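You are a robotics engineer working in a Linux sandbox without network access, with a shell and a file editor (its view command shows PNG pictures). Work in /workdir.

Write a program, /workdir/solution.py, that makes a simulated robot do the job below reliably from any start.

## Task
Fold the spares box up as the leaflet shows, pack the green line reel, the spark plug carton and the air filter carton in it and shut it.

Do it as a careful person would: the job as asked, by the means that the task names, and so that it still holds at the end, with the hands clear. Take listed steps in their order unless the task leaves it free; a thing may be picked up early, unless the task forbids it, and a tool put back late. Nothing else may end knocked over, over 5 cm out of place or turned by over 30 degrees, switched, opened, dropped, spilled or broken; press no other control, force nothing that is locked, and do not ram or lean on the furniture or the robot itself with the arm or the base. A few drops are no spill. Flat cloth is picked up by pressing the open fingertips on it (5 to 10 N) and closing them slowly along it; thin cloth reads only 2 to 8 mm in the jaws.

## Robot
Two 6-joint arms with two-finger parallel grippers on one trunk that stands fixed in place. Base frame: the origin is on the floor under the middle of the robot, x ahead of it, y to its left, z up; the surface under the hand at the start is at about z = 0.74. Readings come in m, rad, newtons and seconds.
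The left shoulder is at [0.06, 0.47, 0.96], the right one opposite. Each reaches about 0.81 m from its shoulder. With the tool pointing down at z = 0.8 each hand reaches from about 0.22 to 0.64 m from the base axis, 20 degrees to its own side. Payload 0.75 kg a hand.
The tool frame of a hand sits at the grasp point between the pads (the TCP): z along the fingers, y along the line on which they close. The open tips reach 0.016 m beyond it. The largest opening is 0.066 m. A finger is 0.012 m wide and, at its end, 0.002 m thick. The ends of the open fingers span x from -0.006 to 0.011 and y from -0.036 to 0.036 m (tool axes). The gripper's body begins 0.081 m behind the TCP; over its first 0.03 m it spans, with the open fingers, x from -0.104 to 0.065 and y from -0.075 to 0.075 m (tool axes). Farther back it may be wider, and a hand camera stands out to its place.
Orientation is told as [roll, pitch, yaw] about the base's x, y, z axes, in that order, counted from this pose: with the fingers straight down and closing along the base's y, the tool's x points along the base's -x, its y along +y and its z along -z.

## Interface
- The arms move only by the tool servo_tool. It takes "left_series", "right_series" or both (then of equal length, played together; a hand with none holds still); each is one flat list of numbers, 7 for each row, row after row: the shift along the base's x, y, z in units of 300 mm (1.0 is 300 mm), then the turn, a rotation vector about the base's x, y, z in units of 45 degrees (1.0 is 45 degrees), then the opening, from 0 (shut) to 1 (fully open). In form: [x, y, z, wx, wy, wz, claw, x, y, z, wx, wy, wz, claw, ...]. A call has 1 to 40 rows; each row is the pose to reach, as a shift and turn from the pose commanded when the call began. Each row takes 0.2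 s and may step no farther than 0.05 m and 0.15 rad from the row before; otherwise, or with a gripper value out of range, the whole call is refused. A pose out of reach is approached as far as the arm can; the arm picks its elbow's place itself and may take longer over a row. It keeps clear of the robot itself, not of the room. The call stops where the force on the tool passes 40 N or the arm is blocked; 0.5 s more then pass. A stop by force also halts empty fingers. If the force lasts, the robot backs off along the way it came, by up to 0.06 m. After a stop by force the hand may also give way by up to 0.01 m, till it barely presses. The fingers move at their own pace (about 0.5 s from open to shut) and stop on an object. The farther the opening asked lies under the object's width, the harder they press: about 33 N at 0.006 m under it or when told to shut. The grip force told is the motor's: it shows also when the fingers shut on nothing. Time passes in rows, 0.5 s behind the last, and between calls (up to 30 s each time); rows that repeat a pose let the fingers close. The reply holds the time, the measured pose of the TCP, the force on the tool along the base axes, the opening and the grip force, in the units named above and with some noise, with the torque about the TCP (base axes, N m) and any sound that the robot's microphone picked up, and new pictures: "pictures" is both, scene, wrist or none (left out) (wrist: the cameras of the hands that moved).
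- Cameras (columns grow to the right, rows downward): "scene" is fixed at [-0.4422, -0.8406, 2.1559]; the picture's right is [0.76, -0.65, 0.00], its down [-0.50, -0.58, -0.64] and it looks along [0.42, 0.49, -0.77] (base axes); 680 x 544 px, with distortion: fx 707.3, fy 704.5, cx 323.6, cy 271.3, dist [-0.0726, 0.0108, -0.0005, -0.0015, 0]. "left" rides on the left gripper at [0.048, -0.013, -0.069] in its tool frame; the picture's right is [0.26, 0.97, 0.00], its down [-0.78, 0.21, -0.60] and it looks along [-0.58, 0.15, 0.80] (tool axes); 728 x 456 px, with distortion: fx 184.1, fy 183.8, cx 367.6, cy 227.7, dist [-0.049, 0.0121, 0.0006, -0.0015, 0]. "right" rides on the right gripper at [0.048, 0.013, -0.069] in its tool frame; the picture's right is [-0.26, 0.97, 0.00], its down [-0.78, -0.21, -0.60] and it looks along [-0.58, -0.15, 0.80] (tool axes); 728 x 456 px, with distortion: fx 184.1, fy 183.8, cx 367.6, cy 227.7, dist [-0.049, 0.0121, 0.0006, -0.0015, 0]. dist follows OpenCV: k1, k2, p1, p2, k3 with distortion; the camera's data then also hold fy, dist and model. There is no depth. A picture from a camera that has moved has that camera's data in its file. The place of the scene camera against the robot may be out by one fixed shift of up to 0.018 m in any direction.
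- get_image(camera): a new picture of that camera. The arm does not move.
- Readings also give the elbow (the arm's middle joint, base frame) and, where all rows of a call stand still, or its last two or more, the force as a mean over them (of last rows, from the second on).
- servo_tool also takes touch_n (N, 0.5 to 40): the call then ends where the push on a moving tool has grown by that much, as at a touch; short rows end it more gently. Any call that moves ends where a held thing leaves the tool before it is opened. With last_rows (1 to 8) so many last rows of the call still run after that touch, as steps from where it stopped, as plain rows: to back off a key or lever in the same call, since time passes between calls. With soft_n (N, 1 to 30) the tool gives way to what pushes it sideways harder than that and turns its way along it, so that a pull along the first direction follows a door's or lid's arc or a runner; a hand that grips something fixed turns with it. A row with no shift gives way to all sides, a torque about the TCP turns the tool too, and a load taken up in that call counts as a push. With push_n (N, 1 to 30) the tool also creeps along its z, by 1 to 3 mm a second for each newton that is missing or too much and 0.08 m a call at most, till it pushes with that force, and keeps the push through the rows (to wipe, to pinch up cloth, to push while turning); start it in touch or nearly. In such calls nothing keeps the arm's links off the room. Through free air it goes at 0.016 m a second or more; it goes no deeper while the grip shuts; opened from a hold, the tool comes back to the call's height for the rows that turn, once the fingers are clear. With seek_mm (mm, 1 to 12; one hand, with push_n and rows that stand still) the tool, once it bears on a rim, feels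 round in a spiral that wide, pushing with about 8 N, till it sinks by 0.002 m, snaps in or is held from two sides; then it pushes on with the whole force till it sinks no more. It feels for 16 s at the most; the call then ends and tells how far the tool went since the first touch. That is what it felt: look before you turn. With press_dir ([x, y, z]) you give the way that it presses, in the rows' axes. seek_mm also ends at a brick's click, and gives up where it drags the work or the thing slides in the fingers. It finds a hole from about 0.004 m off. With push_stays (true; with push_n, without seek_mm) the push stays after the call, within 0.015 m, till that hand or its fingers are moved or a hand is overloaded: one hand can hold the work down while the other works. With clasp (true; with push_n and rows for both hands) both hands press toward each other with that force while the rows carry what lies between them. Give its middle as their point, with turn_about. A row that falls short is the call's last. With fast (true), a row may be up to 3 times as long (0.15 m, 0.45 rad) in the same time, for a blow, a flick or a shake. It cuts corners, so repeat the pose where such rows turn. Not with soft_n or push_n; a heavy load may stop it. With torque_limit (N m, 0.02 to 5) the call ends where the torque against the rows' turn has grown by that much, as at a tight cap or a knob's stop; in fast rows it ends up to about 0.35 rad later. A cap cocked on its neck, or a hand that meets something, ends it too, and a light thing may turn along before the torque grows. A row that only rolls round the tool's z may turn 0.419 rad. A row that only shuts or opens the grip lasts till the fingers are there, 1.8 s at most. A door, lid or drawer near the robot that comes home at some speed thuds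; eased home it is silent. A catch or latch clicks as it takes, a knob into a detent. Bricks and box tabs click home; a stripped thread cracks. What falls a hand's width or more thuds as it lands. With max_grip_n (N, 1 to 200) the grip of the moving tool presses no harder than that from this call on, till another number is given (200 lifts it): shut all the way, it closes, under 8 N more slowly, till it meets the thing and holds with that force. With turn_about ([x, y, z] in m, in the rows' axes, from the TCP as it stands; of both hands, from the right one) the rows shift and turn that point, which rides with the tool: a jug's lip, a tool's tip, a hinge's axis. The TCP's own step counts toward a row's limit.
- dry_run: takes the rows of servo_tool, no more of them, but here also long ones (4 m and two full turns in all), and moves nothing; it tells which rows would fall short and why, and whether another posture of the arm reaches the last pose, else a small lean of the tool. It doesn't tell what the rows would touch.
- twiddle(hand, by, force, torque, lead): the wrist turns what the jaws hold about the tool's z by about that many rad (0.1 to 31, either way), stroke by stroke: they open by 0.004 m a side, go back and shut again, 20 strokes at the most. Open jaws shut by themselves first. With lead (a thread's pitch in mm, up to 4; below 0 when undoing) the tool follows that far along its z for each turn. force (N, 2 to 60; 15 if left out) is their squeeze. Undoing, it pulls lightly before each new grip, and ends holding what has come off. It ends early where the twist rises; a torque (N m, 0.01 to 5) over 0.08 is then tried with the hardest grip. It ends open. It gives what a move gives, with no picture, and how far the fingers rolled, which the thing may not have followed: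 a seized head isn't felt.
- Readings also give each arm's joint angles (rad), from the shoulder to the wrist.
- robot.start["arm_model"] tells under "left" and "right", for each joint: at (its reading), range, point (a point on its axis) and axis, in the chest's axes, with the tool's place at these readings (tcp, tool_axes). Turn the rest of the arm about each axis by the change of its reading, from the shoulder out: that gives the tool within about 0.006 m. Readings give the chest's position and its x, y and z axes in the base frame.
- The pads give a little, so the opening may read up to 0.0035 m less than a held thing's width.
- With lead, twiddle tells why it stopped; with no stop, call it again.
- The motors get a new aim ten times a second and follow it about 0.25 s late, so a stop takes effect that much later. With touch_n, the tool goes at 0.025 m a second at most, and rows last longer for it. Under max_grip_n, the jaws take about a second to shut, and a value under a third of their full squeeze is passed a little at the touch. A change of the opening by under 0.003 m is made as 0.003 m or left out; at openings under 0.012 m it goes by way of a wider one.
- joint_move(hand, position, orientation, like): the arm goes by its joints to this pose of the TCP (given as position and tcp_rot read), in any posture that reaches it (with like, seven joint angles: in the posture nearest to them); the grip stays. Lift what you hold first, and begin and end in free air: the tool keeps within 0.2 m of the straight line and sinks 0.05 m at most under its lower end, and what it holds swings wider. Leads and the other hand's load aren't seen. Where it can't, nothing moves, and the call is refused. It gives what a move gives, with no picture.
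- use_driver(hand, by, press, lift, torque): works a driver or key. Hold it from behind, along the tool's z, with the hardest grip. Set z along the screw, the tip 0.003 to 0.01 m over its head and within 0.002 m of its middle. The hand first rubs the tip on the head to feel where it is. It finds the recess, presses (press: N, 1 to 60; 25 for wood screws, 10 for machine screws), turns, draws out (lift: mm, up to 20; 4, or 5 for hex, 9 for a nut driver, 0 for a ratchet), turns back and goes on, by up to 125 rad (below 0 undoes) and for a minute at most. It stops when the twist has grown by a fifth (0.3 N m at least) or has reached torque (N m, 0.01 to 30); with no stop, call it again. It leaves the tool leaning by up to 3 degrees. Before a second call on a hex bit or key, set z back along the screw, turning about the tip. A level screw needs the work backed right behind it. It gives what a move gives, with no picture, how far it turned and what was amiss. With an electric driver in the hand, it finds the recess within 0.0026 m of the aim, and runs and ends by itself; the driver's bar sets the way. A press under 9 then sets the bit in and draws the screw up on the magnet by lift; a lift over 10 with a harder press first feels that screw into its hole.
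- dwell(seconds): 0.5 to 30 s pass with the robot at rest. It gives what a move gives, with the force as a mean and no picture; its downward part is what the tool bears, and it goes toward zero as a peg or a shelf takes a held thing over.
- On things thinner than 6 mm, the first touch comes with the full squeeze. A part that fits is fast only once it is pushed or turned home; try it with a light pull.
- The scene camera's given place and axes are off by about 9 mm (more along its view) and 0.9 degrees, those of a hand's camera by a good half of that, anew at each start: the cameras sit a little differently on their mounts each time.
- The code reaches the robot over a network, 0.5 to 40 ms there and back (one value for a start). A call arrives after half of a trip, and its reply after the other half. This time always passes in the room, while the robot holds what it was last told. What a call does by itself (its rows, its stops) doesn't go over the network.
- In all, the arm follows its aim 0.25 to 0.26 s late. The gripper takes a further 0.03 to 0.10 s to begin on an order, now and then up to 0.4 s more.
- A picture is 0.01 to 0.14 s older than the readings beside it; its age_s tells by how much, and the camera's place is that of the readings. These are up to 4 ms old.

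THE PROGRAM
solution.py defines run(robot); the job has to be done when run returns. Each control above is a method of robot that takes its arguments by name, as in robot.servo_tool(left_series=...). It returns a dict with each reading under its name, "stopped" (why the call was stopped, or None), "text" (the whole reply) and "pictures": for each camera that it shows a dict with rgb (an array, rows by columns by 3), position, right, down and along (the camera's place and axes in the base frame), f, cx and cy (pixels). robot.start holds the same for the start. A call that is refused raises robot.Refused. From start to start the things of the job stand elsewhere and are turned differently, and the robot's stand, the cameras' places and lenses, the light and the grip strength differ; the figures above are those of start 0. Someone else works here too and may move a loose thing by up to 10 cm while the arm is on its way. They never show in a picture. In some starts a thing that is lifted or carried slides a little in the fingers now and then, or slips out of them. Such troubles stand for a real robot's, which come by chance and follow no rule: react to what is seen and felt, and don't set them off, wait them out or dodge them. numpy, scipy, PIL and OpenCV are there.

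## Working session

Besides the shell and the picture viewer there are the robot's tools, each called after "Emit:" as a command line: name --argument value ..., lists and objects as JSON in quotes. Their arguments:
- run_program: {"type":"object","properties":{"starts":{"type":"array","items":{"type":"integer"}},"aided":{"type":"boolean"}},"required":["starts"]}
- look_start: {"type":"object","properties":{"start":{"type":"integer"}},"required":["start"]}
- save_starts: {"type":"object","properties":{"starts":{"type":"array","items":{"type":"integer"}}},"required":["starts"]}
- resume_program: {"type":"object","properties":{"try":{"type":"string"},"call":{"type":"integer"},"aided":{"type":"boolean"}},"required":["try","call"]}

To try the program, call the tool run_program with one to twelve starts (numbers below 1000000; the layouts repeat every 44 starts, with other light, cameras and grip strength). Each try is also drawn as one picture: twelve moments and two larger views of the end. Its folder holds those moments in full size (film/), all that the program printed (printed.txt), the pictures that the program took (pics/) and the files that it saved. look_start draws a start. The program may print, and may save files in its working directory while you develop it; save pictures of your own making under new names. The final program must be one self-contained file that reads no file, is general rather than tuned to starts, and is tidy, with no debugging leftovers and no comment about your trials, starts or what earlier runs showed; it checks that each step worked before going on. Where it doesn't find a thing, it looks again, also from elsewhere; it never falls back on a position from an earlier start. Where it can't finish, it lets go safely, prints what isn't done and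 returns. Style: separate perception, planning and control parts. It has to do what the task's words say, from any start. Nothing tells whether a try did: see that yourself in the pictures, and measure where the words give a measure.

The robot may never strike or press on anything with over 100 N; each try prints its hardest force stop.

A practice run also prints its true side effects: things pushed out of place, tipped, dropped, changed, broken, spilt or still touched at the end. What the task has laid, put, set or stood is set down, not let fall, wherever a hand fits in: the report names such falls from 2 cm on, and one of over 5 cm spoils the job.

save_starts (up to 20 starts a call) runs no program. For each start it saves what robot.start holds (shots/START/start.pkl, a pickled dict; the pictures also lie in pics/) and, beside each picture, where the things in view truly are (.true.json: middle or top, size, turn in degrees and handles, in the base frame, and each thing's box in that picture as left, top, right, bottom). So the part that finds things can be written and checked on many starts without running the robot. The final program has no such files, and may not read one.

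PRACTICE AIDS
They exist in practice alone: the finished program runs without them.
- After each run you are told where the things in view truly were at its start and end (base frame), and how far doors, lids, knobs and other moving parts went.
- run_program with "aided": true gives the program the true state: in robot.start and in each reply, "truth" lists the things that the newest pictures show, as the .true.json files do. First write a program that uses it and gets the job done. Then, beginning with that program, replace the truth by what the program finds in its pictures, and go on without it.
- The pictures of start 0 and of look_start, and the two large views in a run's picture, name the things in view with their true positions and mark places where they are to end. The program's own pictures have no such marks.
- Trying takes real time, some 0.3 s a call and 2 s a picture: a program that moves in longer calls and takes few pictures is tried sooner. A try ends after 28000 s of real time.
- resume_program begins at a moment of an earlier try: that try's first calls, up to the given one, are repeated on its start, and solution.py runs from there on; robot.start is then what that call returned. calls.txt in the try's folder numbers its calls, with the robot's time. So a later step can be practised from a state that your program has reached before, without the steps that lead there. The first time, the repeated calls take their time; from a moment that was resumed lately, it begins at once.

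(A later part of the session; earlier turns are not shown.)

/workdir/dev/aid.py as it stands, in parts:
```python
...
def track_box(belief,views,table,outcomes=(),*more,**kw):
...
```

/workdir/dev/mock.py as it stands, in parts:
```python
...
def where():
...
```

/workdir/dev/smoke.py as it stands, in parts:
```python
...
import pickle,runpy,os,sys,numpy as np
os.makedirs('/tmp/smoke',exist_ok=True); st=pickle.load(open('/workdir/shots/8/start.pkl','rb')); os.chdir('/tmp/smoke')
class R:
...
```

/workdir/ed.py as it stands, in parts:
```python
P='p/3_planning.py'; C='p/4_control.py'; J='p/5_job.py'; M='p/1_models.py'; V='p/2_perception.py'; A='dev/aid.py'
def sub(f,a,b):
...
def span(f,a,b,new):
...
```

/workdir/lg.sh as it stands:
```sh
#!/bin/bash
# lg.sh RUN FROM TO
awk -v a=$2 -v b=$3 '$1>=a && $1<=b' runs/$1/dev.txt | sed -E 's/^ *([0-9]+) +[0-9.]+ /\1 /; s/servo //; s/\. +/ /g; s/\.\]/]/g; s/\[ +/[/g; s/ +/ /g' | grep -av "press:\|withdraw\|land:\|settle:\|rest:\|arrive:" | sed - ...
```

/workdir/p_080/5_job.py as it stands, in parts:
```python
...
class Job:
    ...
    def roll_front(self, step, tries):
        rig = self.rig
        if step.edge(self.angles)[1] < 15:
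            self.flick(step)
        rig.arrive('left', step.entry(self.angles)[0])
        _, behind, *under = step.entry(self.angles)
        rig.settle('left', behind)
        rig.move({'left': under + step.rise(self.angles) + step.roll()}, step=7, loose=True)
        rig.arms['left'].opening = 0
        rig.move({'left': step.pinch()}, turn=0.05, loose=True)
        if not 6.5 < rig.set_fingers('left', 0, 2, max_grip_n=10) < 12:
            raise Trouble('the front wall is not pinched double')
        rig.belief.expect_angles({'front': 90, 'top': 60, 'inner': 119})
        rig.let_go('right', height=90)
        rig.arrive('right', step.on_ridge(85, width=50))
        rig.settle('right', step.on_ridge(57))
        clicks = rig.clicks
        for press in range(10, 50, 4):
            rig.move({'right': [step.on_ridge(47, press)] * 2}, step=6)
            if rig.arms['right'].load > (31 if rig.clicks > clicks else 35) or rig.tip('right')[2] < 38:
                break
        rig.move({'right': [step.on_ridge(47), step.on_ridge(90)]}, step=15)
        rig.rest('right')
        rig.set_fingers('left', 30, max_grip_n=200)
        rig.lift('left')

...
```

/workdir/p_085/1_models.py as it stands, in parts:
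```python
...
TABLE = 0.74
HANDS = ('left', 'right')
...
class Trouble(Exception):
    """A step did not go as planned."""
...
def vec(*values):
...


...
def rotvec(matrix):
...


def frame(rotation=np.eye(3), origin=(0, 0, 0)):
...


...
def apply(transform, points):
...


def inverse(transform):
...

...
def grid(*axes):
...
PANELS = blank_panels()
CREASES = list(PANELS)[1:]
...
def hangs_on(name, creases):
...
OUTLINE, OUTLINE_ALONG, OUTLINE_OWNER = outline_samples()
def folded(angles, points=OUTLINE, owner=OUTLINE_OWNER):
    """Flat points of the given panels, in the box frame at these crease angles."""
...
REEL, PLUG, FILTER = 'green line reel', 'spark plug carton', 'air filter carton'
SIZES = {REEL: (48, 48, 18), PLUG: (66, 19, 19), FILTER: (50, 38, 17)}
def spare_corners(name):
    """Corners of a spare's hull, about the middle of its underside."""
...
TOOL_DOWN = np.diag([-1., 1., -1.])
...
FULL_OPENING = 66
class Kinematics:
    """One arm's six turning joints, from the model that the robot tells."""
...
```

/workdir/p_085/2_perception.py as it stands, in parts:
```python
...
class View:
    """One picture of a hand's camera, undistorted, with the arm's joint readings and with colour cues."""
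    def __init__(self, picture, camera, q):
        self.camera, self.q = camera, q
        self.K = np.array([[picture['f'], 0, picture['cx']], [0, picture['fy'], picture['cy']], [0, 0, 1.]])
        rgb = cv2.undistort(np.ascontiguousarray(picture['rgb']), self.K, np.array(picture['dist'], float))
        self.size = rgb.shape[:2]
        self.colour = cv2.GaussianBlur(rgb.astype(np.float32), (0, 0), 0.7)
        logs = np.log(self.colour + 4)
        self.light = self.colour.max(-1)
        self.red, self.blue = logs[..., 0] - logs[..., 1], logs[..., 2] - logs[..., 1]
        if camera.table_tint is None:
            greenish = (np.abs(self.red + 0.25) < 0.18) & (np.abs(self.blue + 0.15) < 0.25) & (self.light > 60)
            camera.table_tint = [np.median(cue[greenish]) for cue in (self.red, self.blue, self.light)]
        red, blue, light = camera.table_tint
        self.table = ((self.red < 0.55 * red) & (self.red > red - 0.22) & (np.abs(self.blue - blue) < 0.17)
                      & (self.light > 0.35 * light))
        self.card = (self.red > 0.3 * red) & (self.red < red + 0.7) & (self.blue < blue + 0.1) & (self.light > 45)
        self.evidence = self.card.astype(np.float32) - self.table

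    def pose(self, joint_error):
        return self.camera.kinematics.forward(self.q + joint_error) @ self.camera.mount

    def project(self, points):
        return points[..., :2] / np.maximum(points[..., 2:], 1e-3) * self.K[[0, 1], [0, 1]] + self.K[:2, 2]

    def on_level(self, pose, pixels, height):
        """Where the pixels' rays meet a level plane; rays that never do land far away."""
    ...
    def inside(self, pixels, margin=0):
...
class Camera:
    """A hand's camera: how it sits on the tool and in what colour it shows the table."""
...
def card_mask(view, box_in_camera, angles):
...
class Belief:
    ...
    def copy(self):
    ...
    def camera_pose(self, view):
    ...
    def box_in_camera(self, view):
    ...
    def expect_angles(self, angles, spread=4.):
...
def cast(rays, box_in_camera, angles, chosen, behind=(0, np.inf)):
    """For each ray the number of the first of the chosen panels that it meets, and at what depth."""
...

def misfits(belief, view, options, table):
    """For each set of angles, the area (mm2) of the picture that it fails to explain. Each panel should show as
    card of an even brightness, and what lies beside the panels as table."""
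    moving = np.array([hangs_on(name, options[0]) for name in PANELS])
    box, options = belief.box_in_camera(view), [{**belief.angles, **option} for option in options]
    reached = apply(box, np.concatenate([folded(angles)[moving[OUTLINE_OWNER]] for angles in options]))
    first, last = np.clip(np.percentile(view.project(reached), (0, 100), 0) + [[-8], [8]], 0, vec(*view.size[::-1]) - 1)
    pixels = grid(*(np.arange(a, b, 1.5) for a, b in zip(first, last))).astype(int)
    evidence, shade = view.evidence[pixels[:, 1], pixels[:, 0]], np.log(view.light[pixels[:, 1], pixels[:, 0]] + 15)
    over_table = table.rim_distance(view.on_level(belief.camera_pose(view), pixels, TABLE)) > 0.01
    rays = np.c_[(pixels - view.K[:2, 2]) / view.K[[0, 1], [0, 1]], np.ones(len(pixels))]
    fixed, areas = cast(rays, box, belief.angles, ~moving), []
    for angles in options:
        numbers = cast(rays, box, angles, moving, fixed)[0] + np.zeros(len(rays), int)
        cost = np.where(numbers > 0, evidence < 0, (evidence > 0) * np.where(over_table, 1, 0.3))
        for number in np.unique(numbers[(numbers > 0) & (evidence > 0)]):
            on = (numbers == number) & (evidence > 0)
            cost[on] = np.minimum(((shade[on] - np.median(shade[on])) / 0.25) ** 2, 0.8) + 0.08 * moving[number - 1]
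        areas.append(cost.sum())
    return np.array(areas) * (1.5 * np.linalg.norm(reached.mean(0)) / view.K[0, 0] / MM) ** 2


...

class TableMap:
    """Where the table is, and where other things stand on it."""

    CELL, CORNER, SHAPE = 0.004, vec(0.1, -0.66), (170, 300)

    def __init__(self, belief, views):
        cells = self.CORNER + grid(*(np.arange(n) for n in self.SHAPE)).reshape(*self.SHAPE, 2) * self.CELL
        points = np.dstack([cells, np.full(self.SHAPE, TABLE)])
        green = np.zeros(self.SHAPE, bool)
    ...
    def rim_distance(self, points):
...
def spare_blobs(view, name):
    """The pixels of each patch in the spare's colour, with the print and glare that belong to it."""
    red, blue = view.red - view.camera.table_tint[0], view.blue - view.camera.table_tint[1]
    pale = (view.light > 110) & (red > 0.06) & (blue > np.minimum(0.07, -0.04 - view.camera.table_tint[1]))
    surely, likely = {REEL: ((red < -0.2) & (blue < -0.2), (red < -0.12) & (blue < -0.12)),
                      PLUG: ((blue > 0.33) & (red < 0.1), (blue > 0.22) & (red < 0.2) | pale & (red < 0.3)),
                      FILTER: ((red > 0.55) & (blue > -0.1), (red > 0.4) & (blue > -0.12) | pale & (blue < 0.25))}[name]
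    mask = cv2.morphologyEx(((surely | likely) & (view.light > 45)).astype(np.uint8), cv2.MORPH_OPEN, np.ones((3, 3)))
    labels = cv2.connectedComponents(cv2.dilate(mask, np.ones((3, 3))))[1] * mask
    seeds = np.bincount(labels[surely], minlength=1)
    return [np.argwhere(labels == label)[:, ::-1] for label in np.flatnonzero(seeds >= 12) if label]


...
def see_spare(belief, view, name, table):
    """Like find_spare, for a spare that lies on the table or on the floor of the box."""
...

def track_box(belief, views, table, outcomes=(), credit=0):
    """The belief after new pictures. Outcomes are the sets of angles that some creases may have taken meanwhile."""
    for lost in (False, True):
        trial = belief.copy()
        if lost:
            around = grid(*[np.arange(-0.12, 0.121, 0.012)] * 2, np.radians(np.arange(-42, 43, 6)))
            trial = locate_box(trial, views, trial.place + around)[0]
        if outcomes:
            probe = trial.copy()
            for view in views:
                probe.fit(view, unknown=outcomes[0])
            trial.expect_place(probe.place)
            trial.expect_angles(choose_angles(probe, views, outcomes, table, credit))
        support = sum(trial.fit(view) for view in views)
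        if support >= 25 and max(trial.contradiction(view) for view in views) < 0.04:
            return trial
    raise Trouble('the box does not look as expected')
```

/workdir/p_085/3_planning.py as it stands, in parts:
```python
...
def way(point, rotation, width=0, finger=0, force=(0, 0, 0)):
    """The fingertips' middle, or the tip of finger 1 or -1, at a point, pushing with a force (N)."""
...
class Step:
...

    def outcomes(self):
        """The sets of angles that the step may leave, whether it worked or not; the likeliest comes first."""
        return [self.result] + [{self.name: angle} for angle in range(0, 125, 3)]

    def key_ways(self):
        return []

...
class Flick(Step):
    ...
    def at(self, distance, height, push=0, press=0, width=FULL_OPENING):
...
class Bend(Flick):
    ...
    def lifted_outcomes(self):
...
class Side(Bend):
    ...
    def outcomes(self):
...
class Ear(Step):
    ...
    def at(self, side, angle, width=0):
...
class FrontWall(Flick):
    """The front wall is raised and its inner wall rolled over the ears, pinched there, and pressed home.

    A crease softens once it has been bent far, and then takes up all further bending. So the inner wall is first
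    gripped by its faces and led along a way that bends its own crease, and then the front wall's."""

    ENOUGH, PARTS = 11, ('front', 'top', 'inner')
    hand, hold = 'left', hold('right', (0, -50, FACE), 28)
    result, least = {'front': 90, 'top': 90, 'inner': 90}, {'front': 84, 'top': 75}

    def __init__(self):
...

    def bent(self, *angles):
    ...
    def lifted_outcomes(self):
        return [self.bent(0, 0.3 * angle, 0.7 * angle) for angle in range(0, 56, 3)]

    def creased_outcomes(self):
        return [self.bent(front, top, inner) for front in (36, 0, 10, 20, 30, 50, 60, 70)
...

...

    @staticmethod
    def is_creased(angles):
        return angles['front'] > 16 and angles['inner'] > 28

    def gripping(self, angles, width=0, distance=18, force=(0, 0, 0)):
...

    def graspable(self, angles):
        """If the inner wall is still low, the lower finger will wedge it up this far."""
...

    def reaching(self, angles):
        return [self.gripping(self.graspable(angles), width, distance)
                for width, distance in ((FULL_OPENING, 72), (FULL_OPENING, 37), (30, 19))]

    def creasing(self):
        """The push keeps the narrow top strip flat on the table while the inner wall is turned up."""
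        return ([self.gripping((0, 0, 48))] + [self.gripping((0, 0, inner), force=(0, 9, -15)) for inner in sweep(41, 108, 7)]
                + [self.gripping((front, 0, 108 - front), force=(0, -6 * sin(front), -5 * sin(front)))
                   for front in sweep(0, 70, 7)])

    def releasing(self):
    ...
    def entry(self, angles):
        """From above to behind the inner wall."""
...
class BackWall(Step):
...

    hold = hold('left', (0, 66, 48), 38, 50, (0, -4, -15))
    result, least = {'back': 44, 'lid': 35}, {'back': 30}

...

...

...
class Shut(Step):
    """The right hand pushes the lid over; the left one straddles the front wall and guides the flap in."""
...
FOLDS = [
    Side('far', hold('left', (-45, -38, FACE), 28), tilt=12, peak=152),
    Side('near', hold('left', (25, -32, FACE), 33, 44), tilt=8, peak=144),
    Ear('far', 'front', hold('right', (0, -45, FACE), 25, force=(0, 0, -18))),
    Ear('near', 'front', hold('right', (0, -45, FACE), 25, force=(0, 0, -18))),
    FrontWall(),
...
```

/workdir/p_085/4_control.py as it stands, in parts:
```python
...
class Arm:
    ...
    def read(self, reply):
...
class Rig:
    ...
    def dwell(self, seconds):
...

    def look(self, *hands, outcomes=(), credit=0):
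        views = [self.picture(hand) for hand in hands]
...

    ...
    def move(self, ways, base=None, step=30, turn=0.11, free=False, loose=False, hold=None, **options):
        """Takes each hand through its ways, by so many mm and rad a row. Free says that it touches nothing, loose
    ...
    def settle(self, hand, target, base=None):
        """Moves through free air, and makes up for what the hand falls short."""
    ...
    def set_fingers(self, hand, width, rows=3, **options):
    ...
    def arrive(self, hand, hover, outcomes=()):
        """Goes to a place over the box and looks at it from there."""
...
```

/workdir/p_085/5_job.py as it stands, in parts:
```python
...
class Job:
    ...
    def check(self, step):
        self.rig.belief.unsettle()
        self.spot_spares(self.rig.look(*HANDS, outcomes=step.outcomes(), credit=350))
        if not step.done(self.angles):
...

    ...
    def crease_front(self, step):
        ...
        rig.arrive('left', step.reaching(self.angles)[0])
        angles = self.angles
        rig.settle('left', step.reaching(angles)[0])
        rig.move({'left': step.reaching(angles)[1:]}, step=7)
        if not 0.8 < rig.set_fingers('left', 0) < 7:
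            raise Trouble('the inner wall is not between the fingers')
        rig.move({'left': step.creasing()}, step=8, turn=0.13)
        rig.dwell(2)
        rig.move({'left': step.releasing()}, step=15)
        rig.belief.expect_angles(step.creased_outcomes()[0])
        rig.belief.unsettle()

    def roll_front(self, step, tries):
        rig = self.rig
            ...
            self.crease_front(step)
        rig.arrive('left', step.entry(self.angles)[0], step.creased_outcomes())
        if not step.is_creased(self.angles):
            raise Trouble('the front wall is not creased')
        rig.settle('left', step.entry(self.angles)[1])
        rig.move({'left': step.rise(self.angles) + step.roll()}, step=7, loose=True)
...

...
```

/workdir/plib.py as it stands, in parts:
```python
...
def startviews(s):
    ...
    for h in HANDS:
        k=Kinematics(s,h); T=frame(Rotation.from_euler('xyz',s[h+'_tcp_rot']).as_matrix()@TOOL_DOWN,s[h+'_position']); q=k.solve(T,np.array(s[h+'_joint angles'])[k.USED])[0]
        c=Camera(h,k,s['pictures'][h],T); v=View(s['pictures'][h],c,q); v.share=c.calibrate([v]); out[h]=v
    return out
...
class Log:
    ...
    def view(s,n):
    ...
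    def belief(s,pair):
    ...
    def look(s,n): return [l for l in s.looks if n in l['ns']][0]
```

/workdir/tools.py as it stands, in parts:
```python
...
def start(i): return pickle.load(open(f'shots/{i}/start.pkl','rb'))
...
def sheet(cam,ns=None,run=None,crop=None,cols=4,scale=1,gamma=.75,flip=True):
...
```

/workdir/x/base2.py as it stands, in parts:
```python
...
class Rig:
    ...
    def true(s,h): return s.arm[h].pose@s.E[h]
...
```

```bash
cd /workdir && cat > t45.py <<'E'
exec(open('plib.py').read())
L=Log(sys.argv[1]); name={'f':FILTER,'p':PLUG,'r':REEL}[sys.argv[2]]; ims=[]
for n in map(int,sys.argv[3:]):
    v=L.view(n); b=L.belief(v.rec['belief']); im=v.colour[...,::-1].astype(np.uint8).copy()
    for px in spare_blobs(v,name):
        m=np.zeros(v.size,np.uint8); m[px[:,1],px[:,0]]=1; cv2.drawContours(im,cv2.findContours(m,cv2.RETR_LIST,cv2.CHAIN_APPROX_NONE)[0],-1,(0,255,255),1)
    s=see_spare(b,v,name,L.table); x=v.rec['things'].get(name)
    if s:
        for p in v.project(apply(inverse(b.camera_pose(v))@s[0],spare_corners(name))): cv2.circle(im,tuple(np.round(p).astype(int)),2,(255,0,255),-1)
        print(n,'misfit %.1f'%(s[1]*1000),np.round((s[0][:2,3]-x['centre'][:2])*1000),v.camera.table_tint)
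    else: print(n,None)
    im=im[::-1,::-1].copy(); cv2.putText(im,str(n),(4,18),0,.6,(0,0,255),2); ims.append(im)
cv2.imwrite('v/a.png',tools.grid(ims,2))
E
python3 t45.py 086_start20 f 487 490 492 494 496 507
```

```text
487 misfit 13.5 [ 4. -8.] [np.float32(-0.16962075), np.float32(-0.2034986), np.float32(149.00772)]
490 misfit 6.1 [ 0. -2.] [np.float32(-0.16962075), np.float32(-0.2034986), np.float32(149.00772)]
492 misfit 7.0 [ 8. -4.] [np.float32(-0.16962075), np.float32(-0.2034986), np.float32(149.00772)]
494 misfit 7.3 [ 5. -7.] [np.float32(-0.16962075), np.float32(-0.2034986), np.float32(149.00772)]
496 misfit 0.9 [2. 1.] [np.float32(-0.16962075), np.float32(-0.2034986), np.float32(149.00772)]
507 misfit 10.6 [3. 9.] [np.float32(-0.16962075), np.float32(-0.2034986), np.float32(149.00772)]
```

View /workdir/v/a.png

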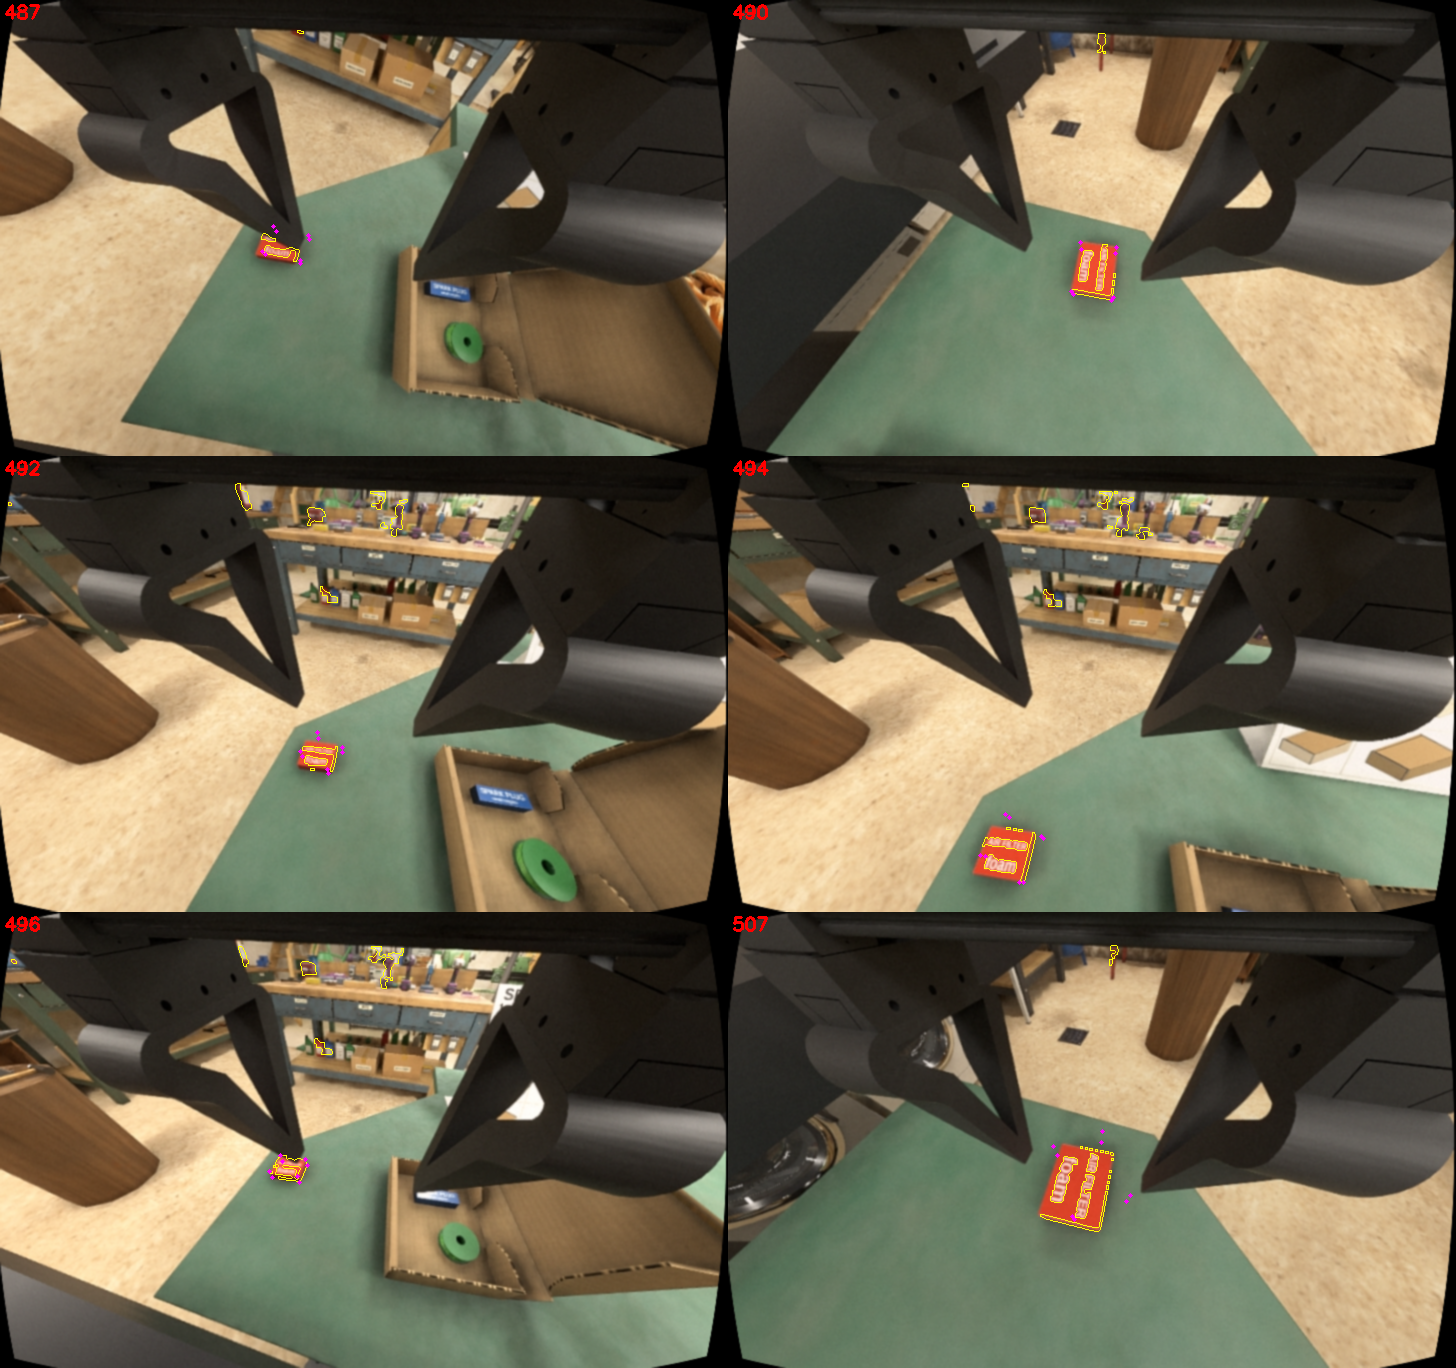

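```bash
cd /workdir && cat > t46.py <<'E'
exec(open('plib.py').read())
import json,matplotlib
E
python3 -c "import matplotlib" ; ls shots/8 shots/8/pics; python3 -c "
import json;d=json.load(open('shots/8/pics/000_left.true.json'));print(d if isinstance(d,dict) else d[:3])" | cut -c1-900
```

```text
shots/8:
pics
start.pkl

shots/8/pics:
000_left.json
000_left.png
000_left.true.json
000_right.json
000_right.png
000_right.true.json
000_scene.json
000_scene.png
000_scene.true.json
{'time_s': 0.0, 'things': [{'name': 'spares box', 'centre': [0.425, -0.163, 0.741], 'size': [0.163, 0.143, 0.003], 'yaw': -169.0, 'tilt': 0, 'foot_top_z': [0.74, 0.743], 'box': [-2, 8, 213, 172]}, {'name': 'green line reel', 'centre': [0.348, 0.196, 0.749], 'size': [0.048, 0.048, 0.018], 'yaw': -109.0, 'tilt': 0, 'foot_top_z': [0.74, 0.758], 'box': [369, 106, 403, 143]}, {'name': 'spares box inside', 'top': [0.425, -0.165, 0.743], 'size': [0.136, 0.106], 'yaw': -169.0}, {'name': 'spark plug carton', 'centre': [0.446, 0.175, 0.749], 'size': [0.066, 0.019, 0.019], 'yaw': -116.0, 'tilt': 0, 'foot_top_z': [0.74, 0.759], 'box': [339, 164, 375, 200]}, {'name': 'air filter carton', 'centre': [0.539, 0.202, 0.748], 'size': [0.05, 0.038, 0.017], 'yaw': -74.0, 'tilt': 0, 'foot_top_z': [0.74, 0.757], 'box': [346, 217, 372, 238]}, {'name': 'spares box inner wall', 'centre': [0.397, -0.02, 0.741], 'hTraceback (most recent call last):
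  File "<string>", line 1, in <module>
    import matplotlib
ModuleNotFoundError: No module named 'matplotlib'
```

```bash
cd /workdir && cat > t46.py <<'E'
exec(open('plib.py').read())
import json
pts={n:[] for n in SIZES}; pts['card']=[]; pts['all']=[]
def add(v,things):
    red, blue = v.red - v.camera.table_tint[0], v.blue - v.camera.table_tint[1]
    for x in things:
        if x['name'] in SIZES and 'box' in x:
            l,t,r,b=x['box']; c=np.array([[[(l+r)/2,(t+b)/2]]],np.float32)
            c=cv2.undistortPoints(c,v.K,np.array([-0.049,0.0121,0.0006,-0.0015,0]),P=v.K)[0,0]; h=max(min(r-l,b-t)*.3,2)
            if not v.inside(c,h+2): continue
            sl=np.s_[int(c[1]-h):int(c[1]+h),int(c[0]-h):int(c[0]+h)]; ok=(v.light[sl]>70)&~v.table[sl]
            if ok.mean()<.7: continue
            R,B=red[sl][ok],blue[sl][ok]; k=np.argsort(-np.hypot(R,B))[:max(len(R)//3,1)]
            pts[x['name']].append((np.median(R[k]),np.median(B[k]),v.light[sl][ok][k].mean()))
for d in sorted(glob.glob('shots/*')):
    s=pickle.load(open(d+'/start.pkl','rb'))
    for h in HANDS:
        k=Kinematics(s,h); T=frame(Rotation.from_euler('xyz',s[h+'_tcp_rot']).as_matrix()@TOOL_DOWN,s[h+'_position']); v=View(s['pictures'][h],Camera(h,k,s['pictures'][h],T),None)
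        add(v,json.load(open(d+'/pics/000_%s.true.json'%h))['things'])
n0={k:len(v) for k,v in pts.items()}
H=np.zeros((600,700))
for d in sorted(glob.glob('runs/08[06]_start*')):
    L=Log(d[5:])
    for n in list(L.pics)[::3]:
        v=L.view(n); b=L.belief(v.rec['belief'])
        if n>10:
            m=(cv2.erode(card_mask(v,b.box_in_camera(v),b.angles),np.ones((9,9)))>0)&(v.light>60)
            if 'pack' not in v.rec['task'] and 'shut' not in v.rec['task']:
                np.add.at(H,(np.clip(300-(v.blue[m]-v.camera.table_tint[1])*150,0,599).astype(int),np.clip(300+(v.red[m]-v.camera.table_tint[0])*150,0,699).astype(int)),1)
        if v.rec['hand']=='left': add(v,v.rec['things'].values())
im=np.repeat((255-np.clip(np.log1p(H)*28,0,255)).astype(np.uint8)[...,None],3,2)
for a in np.arange(-2,2.6,.5): cv2.line(im,(int(300+a*150),0),(int(300+a*150),599),(200,200,200) if a else (0,0,0)); cv2.line(im,(0,int(300+a*150)),(699,int(300+a*150)),(200,200,200) if a else (0,0,0))
for name,c in ((REEL,(0,160,0)),(PLUG,(255,0,0)),(FILTER,(0,0,255))):
    for r,b,_ in pts[name]: cv2.circle(im,(int(300+r*150),int(300-b*150)),2,c,-1)
cv2.imwrite('v/a.png',im); print(n0,{k:len(v) for k,v in pts.items()})
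E
python3 t46.py
```

```text
{'green line reel': 59, 'spark plug carton': 71, 'air filter carton': 83, 'card': 0, 'all': 0} {'green line reel': 59, 'spark plug carton': 71, 'air filter carton': 83, 'card': 0, 'all': 0}
```

View /workdir/v/a.png

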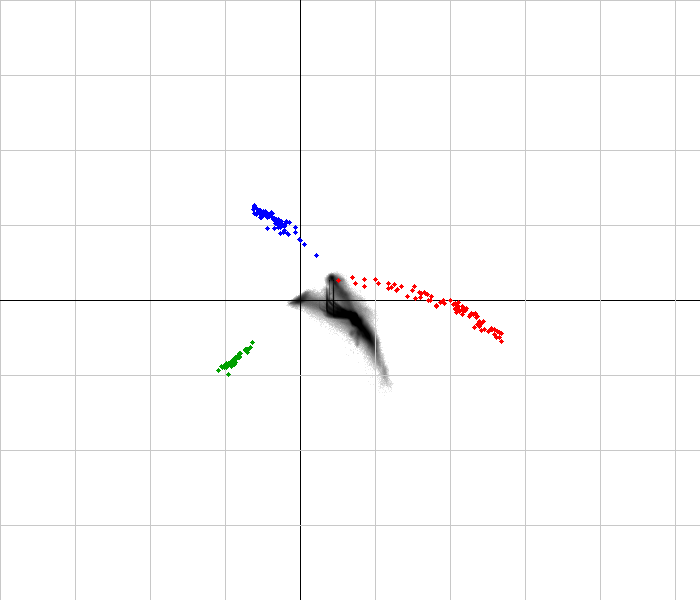

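```bash
cd /workdir && cat ed.py && cat > t47.py <<'E'
exec(open('plib.py').read())
from multiprocessing import Pool
cv2.setNumThreads(1)
def work(run):
    L=Log(run); out=[]
    for n,r in L.pics.items():
        if n<11 or not('room' in r['task'] or 'pack' in r['task']): continue
        v=L.view(n); b=L.belief(r['belief'])
        try: b=L.belief(L.look(n)['post'])
        except (IndexError,KeyError): pass
        for name in SIZES:
            s=see_spare(b,v,name,L.table); x=r['things'].get(name)
            if s and x: out.append((run,n,r['hand'],name,s[1]*1000,np.linalg.norm(s[0][:2,3]-x['centre'][:2])*1000,abs((np.degrees(rotvec(s[0][:3,:3])[2])-x['yaw']+45)%90-45)*(name!=REEL)))
    return out
if __name__=='__main__':
    with Pool(2) as P: R=sum(P.map(work,[d[5:] for p in sys.argv[1:] for d in sorted(glob.glob('runs/%s*start*'%p))],1),[])
    for name in SIZES:
        A=[r for r in R if r[3]==name]; G=[r for r in A if r[4]<3.5]
        print(name,len(A),'good',len(G),'<2',sum(r[4]<2 for r in A),'err50/95',np.percentile([r[5] for r in G],(50,95)),'yaw',np.percentile([r[6] for r in G],(50,95)),[(r[0][:3]+r[0][9:],r[1],r[2][0],round(r[4],1),round(r[5]),round(r[6])) for r in G if r[5]>18 or r[6]>15][:12])
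E
export OMP_NUM_THREADS=1 OPENBLAS_NUM_THREADS=1; time python3 t47.py 080 086; python3 - <<'E'
exec(open('ed.py').read())
sub(V,"""                      FILTER: ((red > 0.55) & (blue > -0.1), (red > 0.4) & (blue > -0.12) | pale & (blue < 0.25))}[name]""",
"""                      FILTER: ((red > 0.55) & (red + blue > 0.55),
                               (red > 0.4) & (red + blue > 0.38) | pale & (blue < 0.25))}[name]""")
E
python3 t47.py 080 086
```

```text
P='p/3_planning.py'; C='p/4_control.py'; J='p/5_job.py'; M='p/1_models.py'; V='p/2_perception.py'; A='dev/aid.py'
def sub(f,a,b):
    s=open(f).read(); assert s.count(a)==1,(f,a,s.count(a)); open(f,'w').write(s.replace(a,b))
def span(f,a,b,new):
    s=open(f).read(); i=s.index(a); j=s.index(b,i+1); open(f,'w').write(s[:i]+new+s[j:])
green line reel 278 good 246 <2 212 err50/95 [ 4.3 11.7] yaw [0. 0.] [('08620', 437, 'r', 1.9, 28, 0)]
spark plug carton 335 good 275 <2 191 err50/95 [ 4.9 14.3] yaw [1.  9.9] [('08620', 437, 'r', 2.4, 24, 3), ('08620', 462, 'r', 2.4, 22, 2), ('08620', 465, 'r', 2.4, 23, 3)]
air filter carton 421 good 233 <2 180 err50/95 [ 5.1 16.7] yaw [1.2 5.3] [('0804', 38, 'l', 0.5, 19, 0), ('08620', 437, 'r', 2.6, 25, 3), ('08620', 462, 'r', 2.5, 22, 4), ('08620', 465, 'r', 2.3, 23, 4), ('08620', 485, 'r', 2.4, 21, 4), ('08620', 488, 'r', 2.4, 21, 3), ('08620', 521, 'r', 2.2, 20, 5), ('08620', 553, 'r', 2.1, 21, 7), ('08620', 711, 'r', 2.9, 24, 5), ('08620', 746, 'r', 2.9, 21, 5)]
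green line reel 278 good 246 <2 212 err50/95 [ 4.3 11.7] yaw [0. 0.] [('08620', 437, 'r', 1.9, 28, 0)]
spark plug carton 335 good 275 <2 191 err50/95 [ 4.9 14.3] yaw [1.  9.9] [('08620', 437, 'r', 2.4, 24, 3), ('08620', 462, 'r', 2.4, 22, 2), ('08620', 465, 'r', 2.4, 23, 3)]
air filter carton 419 good 347 <2 323 err50/95 [ 4.3 15.3] yaw [1.1 3.8] [('0804', 38, 'l', 0.5, 19, 0), ('08620', 437, 'r', 2.6, 24, 3), ('08620', 462, 'r', 2.5, 22, 3), ('08620', 465, 'r', 2.3, 23, 4), ('08620', 485, 'r', 2.5, 21, 3), ('08620', 488, 'r', 2.5, 22, 3), ('08620', 521, 'r', 2.2, 20, 4), ('08620', 553, 'r', 2.1, 20, 7), ('08620', 711, 'r', 1.9, 23, 4), ('08620', 746, 'r', 1.9, 21, 4)]
real	0m20.509s
user	0m38.432s
sys	0m0.939s
```

```bash
cd /workdir && python3 - <<'E'
exec(open('ed.py').read())
sub(V,"""        self.evidence = self.card.astype(np.float32) - self.table
""","""        self.evidence = self.card.astype(np.float32) - self.table

    def edge_costs(self):
        \"\"\"For each pixel, how badly a border between two surfaces would fit there; 0 on the fingers and the like.\"\"\"
        logs = np.log(self.colour + 15)
        contrast = np.minimum(np.hypot(cv2.Sobel(logs, -1, 1, 0), cv2.Sobel(logs, -1, 0, 1)).max(-1), 1)
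        known = cv2.morphologyEx(np.abs(self.evidence), cv2.MORPH_CLOSE, np.ones((5, 5)))
        return cv2.erode(known, np.ones((3, 3))) * (0.6 - 2 * cv2.dilate(contrast, np.ones((2, 2))))
""")
span(V,"def misfits(","class TableMap:",'''def borders(numbers, angles):
    """Where, in a picture of panel numbers, one sheet meets another. Panels that lie in one plane are one sheet."""
    sheets = {None: 0, 'base': 1}
    for number, name in enumerate(CREASES, 2):
        sheets[name] = sheets[PANELS[name].parent] if abs(angles[name]) < 20 else number
    image = np.array(list(sheets.values()))[numbers]
    return (np.diff(image, axis=0, append=image[-1:]) != 0) | (np.diff(image, axis=1, append=image[:, -1:]) != 0)


def misfits(belief, view, options, table):
    """For each set of angles, how many samples of the picture it fails to explain. Each panel should show as card
    of an even brightness with sharp borders, and what lies beside the panels as table."""
    moving = np.array([hangs_on(name, options[0]) for name in PANELS])
    box, options = belief.box_in_camera(view), [{**belief.angles, **option} for option in options]
    reached = view.project(apply(box, np.concatenate([folded(angles)[moving[OUTLINE_OWNER]] for angles in options])))
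    first, last = np.clip([reached.min(0) - 8, reached.max(0) + 8], 0, vec(*view.size[::-1]) - 1)
    columns, rows = (np.arange(a, b + 0.1, 1.5) for a, b in zip(first, last))
    pixels = grid(columns, rows).astype(int)
    evidence, shade, edge = (image[pixels[:, 1], pixels[:, 0]]
                             for image in (view.evidence, np.log(view.light + 15), view.edge_costs()))
    over_table = table.rim_distance(view.on_level(belief.camera_pose(view), pixels, TABLE)) > 0.01
    rays = np.c_[(pixels - view.K[:2, 2]) / view.K[[0, 1], [0, 1]], np.ones(len(pixels))]
    fixed, totals = cast(rays, box, belief.angles, ~moving), []
    for angles in options:
        numbers = cast(rays, box, angles, moving, fixed)[0] + np.zeros(len(rays), int)
        cost = np.where(numbers > 0, evidence < 0, (evidence > 0) * np.where(over_table, 1, 0.3))
        for number in np.unique(numbers[(numbers > 0) & (evidence > 0)]):
            on = (numbers == number) & (evidence > 0)
            cost[on] = np.minimum(((shade[on] - np.median(shade[on])) / 0.25) ** 2, 0.8) + 0.08 * moving[number - 1]
        totals.append(cost.sum() + edge[borders(numbers.reshape(len(columns), -1), angles).ravel()].sum())
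    return np.array(totals)


def choose_angles(belief, views, options, table, credit):
    """Of several sets of crease angles, the one that explains the pictures best; the first has some credit."""
    totals = sum(misfits(belief, view, options, table) for view in views)
    totals[0] -= credit
    return options[np.argmin(totals)]


''')
sub(V,"outcomes=(), credit=0):\n    \"\"\"The belief after","outcomes, credit):\n    \"\"\"The belief after")
sub(C,"def look(self, *hands, outcomes=(), credit=0):","def look(self, *hands, outcomes=(), credit=50):")
sub(J,"credit=350","credit=300")
sub(P,"for angle in range(0, 125, 3)]","for angle in range(0, 103, 3)]")
sub(P,"result, least = {'back': 44, 'lid': 35}, {'back': 30}","result, least = {'back': 46, 'lid': 29}, {'back': 30}")
span(P,"    def creased_outcomes(self):","    @staticmethod\n    def is_creased",'''    def outcomes(self):
        creased = [self.bent(front, top, inner) for front in range(0, 71, 8) for top, inner in (
            (5, 25), (5, 37), (5, 49), (5, 61), (22, 5), (22, 40), (22, 69), (45, 65), (65, 5), (82, 8))]
        return [self.result, self.bent(*self.CREASED)] + creased + self.lifted_outcomes()[::2]

''')
sub(P,"    ENOUGH, PARTS = 11, ('front', 'top', 'inner')","    ENOUGH, PARTS, CREASED = 11, ('front', 'top', 'inner'), (32, 5, 48)")
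sub(P,"        return [self.bent(0, 0.3 * angle, 0.7 * angle) for angle in range(0, 56, 3)]",
"""        return [self.bent(*angle * vec(*shares)) for shares in ((0, 0.1, 0.9), (0, 0.85, 0.15), (0.3, 0.45, 0.25))
                for angle in range(0, 46, 3)]""")
span(P,"    def reaching(self, angles):","    def creasing(self):",'''    def reaching(self, angles):
        """From above to where the outer finger is under the edge, and on to the grip."""
        hover, grip = (self.gripping(self.graspable(angles), *pose) for pose in ((FULL_OPENING, 72), (30, 19)))
        distance, height = self.edge(angles)
        under = [way((0, self.hinge[1] + distance + out, max(height - 14, 4)), grip.pose[:3, :3], FULL_OPENING, 1)
                 for out in (10, -5 * (height < 35))]
        return [hover, *under, grip]

''')
span(J,"        angles = self.angles\n        rig.settle('left', step.reaching","        if not 0.8 < rig.set_fingers('left', 0) < 7:\n            raise Trouble('the inner","""        _, beside, under, grip = step.reaching(self.angles)
        rig.settle('left', beside)
        rig.move({'left': [under, under, grip]}, step=7)
""")
sub(J,"""        rig.dwell(2)
        rig.move({'left': step.releasing()}, step=15)
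        rig.belief.expect_angles(step.creased_outcomes()[0])
""","""        rig.dwell(2)
        if rig.arms['left'].width < 0.8:
            raise Trouble('the inner wall slipped out')
        rig.move({'left': step.releasing()}, step=15)
        rig.belief.expect_angles(step.bent(*step.CREASED), 2)
""")
sub(J,"""        rig.arrive('left', step.entry(self.angles)[0], step.creased_outcomes())
        if not step.is_creased(self.angles):
            raise Trouble('the front wall is not creased')
""","""        rig.arrive('left', step.entry(self.angles)[0])
""")
E
cat > t48.py <<'E'
exec(open('plib.py').read())
from multiprocessing import Pool
cv2.setNumThreads(1)
STEPS={'folding the '+s.name:s for s in FOLDS}; STEPS['shutting the box']=Shut()
def work(run):
    L=Log(run); out=[]; n=0
    for l in L.looks:
        if not l['outcomes']: continue
        s=STEPS[l['task']]; views=[L.view(k) for k in l['ns']]; check=bool(l['more'][0] and l['more'][0][0]>100)
        if len(views)==1 and l['outcomes'][0].get('front',0)>10: continue
        O=s.lifted_outcomes() if len(views)==1 else s.outcomes()
        try: b=track_box(L.belief(l['prior']),views,L.table,O,300 if check else 50)
        except Trouble: out.append('%s %s LOST'%(run,l['ns'])); continue
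        n+=1; bad=[k for k in l['fresh'] if k in O[0] and abs(b.angles[k]-l['ang'][k])>7]
        if bad: out.append('%s %s %s '%(run,l['ns'],'check' if check else '')+' '.join('%s %.0f/%.0f'%(k,b.angles[k],l['ang'][k]) for k in O[0]))
    return out
if __name__=='__main__':
    with Pool(2) as P: print('\n'.join(sum(P.map(work,[d[5:] for p in sys.argv[1:] for d in sorted(glob.glob('runs/%s*start*'%p))],1),[])))
E
export OMP_NUM_THREADS=1 OPENBLAS_NUM_THREADS=1; time python3 t48.py 080 081 083 084 086
```

```text
080_start11 [302]  front 6/0 top 13/3 inner 7/30
080_start11 [332, 333] check front 90/89 top 90/80 inner 90/99
080_start14 [249]  front 6/0 top 15/2 inner 9/36
080_start14 [267, 268]  front 5/0 top 9/0 inner 5/24
080_start2 [230]  front 3/-0 top 3/22 inner 19/4
080_start2 [248, 249]  front 3/7 top 72/81 inner 6/6
080_start2 [275, 276]  front 19/8 top 21/77 inner 67/10
080_start2 [300, 301]  front 13/8 top 44/86 inner 63/18
080_start4 [229]  front -1/-0 top 28/1 inner 5/36
080_start4 [247, 248]  front 4/0 top 13/0 inner 9/32
080_start4 [274, 275]  front 0/0 top 13/-2 inner 1/18
080_start4 [492, 493] check back 64/45 lid 8/31
080_start4 [588, 589] check back 58/52 lid 44/54
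081_start2 [231]  front 2/0 top 0/3 inner -0/23
083_start4 [589, 590] check back 88/87 lid 88/95
084_start2 [239, 240]  front 6/0 top 11/22 inner 6/4
086_start17 [283]  front -0/-0 top 25/5 inner 5/28
086_start20 [398]  flap 30/41
086_start24 [259, 260]  front 31/31 top 6/5 inner 38/49
086_start24 [301, 302]  front 31/30 top 5/5 inner 37/49
086_start29 [237]  front 4/-0 top 9/1 inner 5/25
086_start36 [255]  front 0/-0 top 3/2 inner 32/23
086_start36 [653, 654] check back 89/88 lid 87/95
086_start9 [359, 360] check front 90/89 top 90/83 inner 90/96
real	1m33.029s
user	2m46.558s
sys	0m0.929s
```

```bash
cd /workdir && cat > t49.py <<'E'
exec(open('plib.py').read())
for d in sorted(glob.glob('runs/0[78][06]_start*')):
    try: L=Log(d[5:])
    except Exception: continue
    last={}; out=[]
    for n,r in sorted(L.pics.items()):
        for name,x in r['things'].items():
            p=np.array(x['centre'][:2])
            if name in last and np.linalg.norm(p-last[name][1])>.008: out.append('%s@%d-%d(%s) %.0fmm'%(name.split()[1],last[name][0],n,r['task'][:4],1000*np.linalg.norm(p-last[name][1])))
            last[name]=n,p
    print(d[5:],'; '.join(out))
E
python3 t49.py | cut -c1-420; ./lg.sh 086_start36 533 556; ./lg.sh 086_start36 586 603
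```

```text
070_start8 
076_start14 line@18-33(maki) 198mm; filter@38-53(maki) 254mm; plug@58-73(maki) 309mm; filter@589-603(pack) 8mm; filter@608-610(pack) 54mm; filter@613-628(pack) 9mm; filter@635-655(pack) 12mm; filter@662-677(pack) 26mm; filter@684-699(pack) 30mm; filter@706-727(pack) 13mm; filter@732-747(pack) 9mm; filter@752-767(pack) 9mm; filter@772-790(pack) 12mm; filter@797-812(pack) 8mm
076_start2 plug@18-33(maki) 77mm; filter@40-55(maki) 60mm; line@80-82(maki) 55mm; line@85-100(maki) 127mm
076_start20 filter@20-35(maki) 195mm; plug@40-53(maki) 208mm; line@58-72(maki) 256mm
076_start4 plug@18-33(maki) 61mm; line@38-53(maki) 96mm; filter@60-75(maki) 195mm
080_start11 plug@18-30(maki) 81mm; filter@35-48(maki) 105mm; line@53-68(maki) 154mm; line@582-596(pack) 287mm; plug@604-618(pack) 252mm; filter@626-640(pack) 288mm
080_start14 line@18-33(maki) 197mm; filter@38-53(maki) 256mm; plug@58-73(maki) 308mm; line@529-544(pack) 294mm; plug@552-565(pack) 313mm; filter@575-591(pack) 262mm
080_start2 plug@18-33(maki) 77mm; filter@40-53(maki) 66mm; line@58-71(maki) 75mm
080_start20 filter@20-33(maki) 193mm; plug@38-53(maki) 200mm; line@58-73(maki) 252mm
080_start36 plug@18-33(maki) 150mm; line@38-53(maki) 150mm; filter@62-77(maki) 165mm
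080_start4 plug@18-33(maki) 39mm; line@38-52(maki) 72mm; filter@59-72(maki) 81mm; line@500-515(pack) 235mm; plug@523-537(pack) 207mm; filter@545-559(pack) 222mm; plug@630-654(shut) 8mm
086_start17 plug@18-30(maki) 196mm; filter@35-50(maki) 247mm; line@55-69(maki) 248mm; line@567-582(pack) 309mm; plug@590-604(pack) 281mm; filter@619-634(pack) 271mm
086_start20 filter@20-33(maki) 203mm; plug@38-53(maki) 208mm; line@58-73(maki) 263mm; line@442-444(pack) 59mm; line@447-461(pack) 250mm; plug@469-484(pack) 266mm
086_start24 plug@18-33(maki) 146mm; line@38-51(maki) 153mm; filter@61-76(maki) 174mm
086_start29 line@18-33(maki) 187mm; plug@38-51(maki) 154mm; filter@58-72(maki) 268mm; line@542-555(pack) 303mm; plug@563-578(pack) 286mm; filter@588-602(pack) 322mm
086_start36 plug@18-33(maki) 160mm; line@38-53(maki) 160mm; filter@62-77(maki) 173mm; line@516-531(pack) 282mm; plug@560-575(pack) 245mm; filter@585-601(pack) 8mm; filter@608-624(pack) 265mm
086_start9 plug@18-33(maki) 109mm; filter@42-56(maki) 146mm; line@61-76(maki) 151mm; plug@81-95(maki) 30mm; line@547-562(pack) 279mm; plug@570-585(pack) 271mm; filter@595-611(pack) 273mm
535 look lr (0.353, 0.011, 8.0, 0) err [-4.3 3.7 0.1] top 99/86 back 44/47 lid 35/31 FFE 78/90 NFE 78/90 NBE 97/93
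536 pack:1938>carry:1693 l n17 w64.0 F[0 1 2] tip[61 244 91] 
538 pack:1938>carry:1693 l n2 w64.0 F[0 -0 1] tip[63 243 36] 
543 carry:1706>pick_up:1713 l n3 w43.0 F[1 -1 1] tip[62 241 4] 
544 pick_up:1714>set_fingers:1505 l n6 w18.2 F[1 -0 4] tip[62 241 3] 
545 carry:1707>put_down:1720 l n17 w3.0 F[1 -0 0] tip[59 199 67] 
545 STOP :1938>carry:1707>put_down:1720 row 7 (left hand): the held thing left the tool; the commanded pose is now
545 TROUBLE rk plug carton 0 stopped in row 7 (left hand): the held thing left the tool; pack:1938>carry:1707>put_down:1720>move:1468>call:1429
545 spark plug car@532 16s 0.353 0.011 8 
553 == packing the spark plug carton 1
556 look lr (0.353, 0.011, 8.0, 0) err [-5.1 3.6 0 ] top 99/86 lid 35/31 FFE 78/90 NFE 78/90 NBE 98/93
589 carry:1706>pick_up:1713 l n3 w64.8 F[0 0 2] tip[156 225 7] 
590 pick_up:1714>set_fingers:1505 l n6 w50.5 F[1 -0 2] tip[155 225 5] 
591 carry:1707>put_down:1720 l n40 w37.0 F[1 -0 -2] tip[141 207 69] 
591 STOP :1938>carry:1707>put_down:1720 row 9 (left hand): the held thing left the tool; the commanded pose is now
591 TROUBLE filter carton 0 stopped in row 9 (left hand): the held thing left the tool; pack:1938>carry:1707>put_down:1720>move:1468>call:1429
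591 air filter car@576 30s 0.353 0.011 8 
599 == packing the air filter carton 1
602 look lr (0.353, 0.011, 8.0, 0) err [-4.5 3 0.1] top 100/86 lid 34/31 FFE 78/90 NFE 78/90 NBE 99/93
603 pack:1938>carry:1693 l n27 w66.0 F[-5 2 1] tip[151 212 92] 
```

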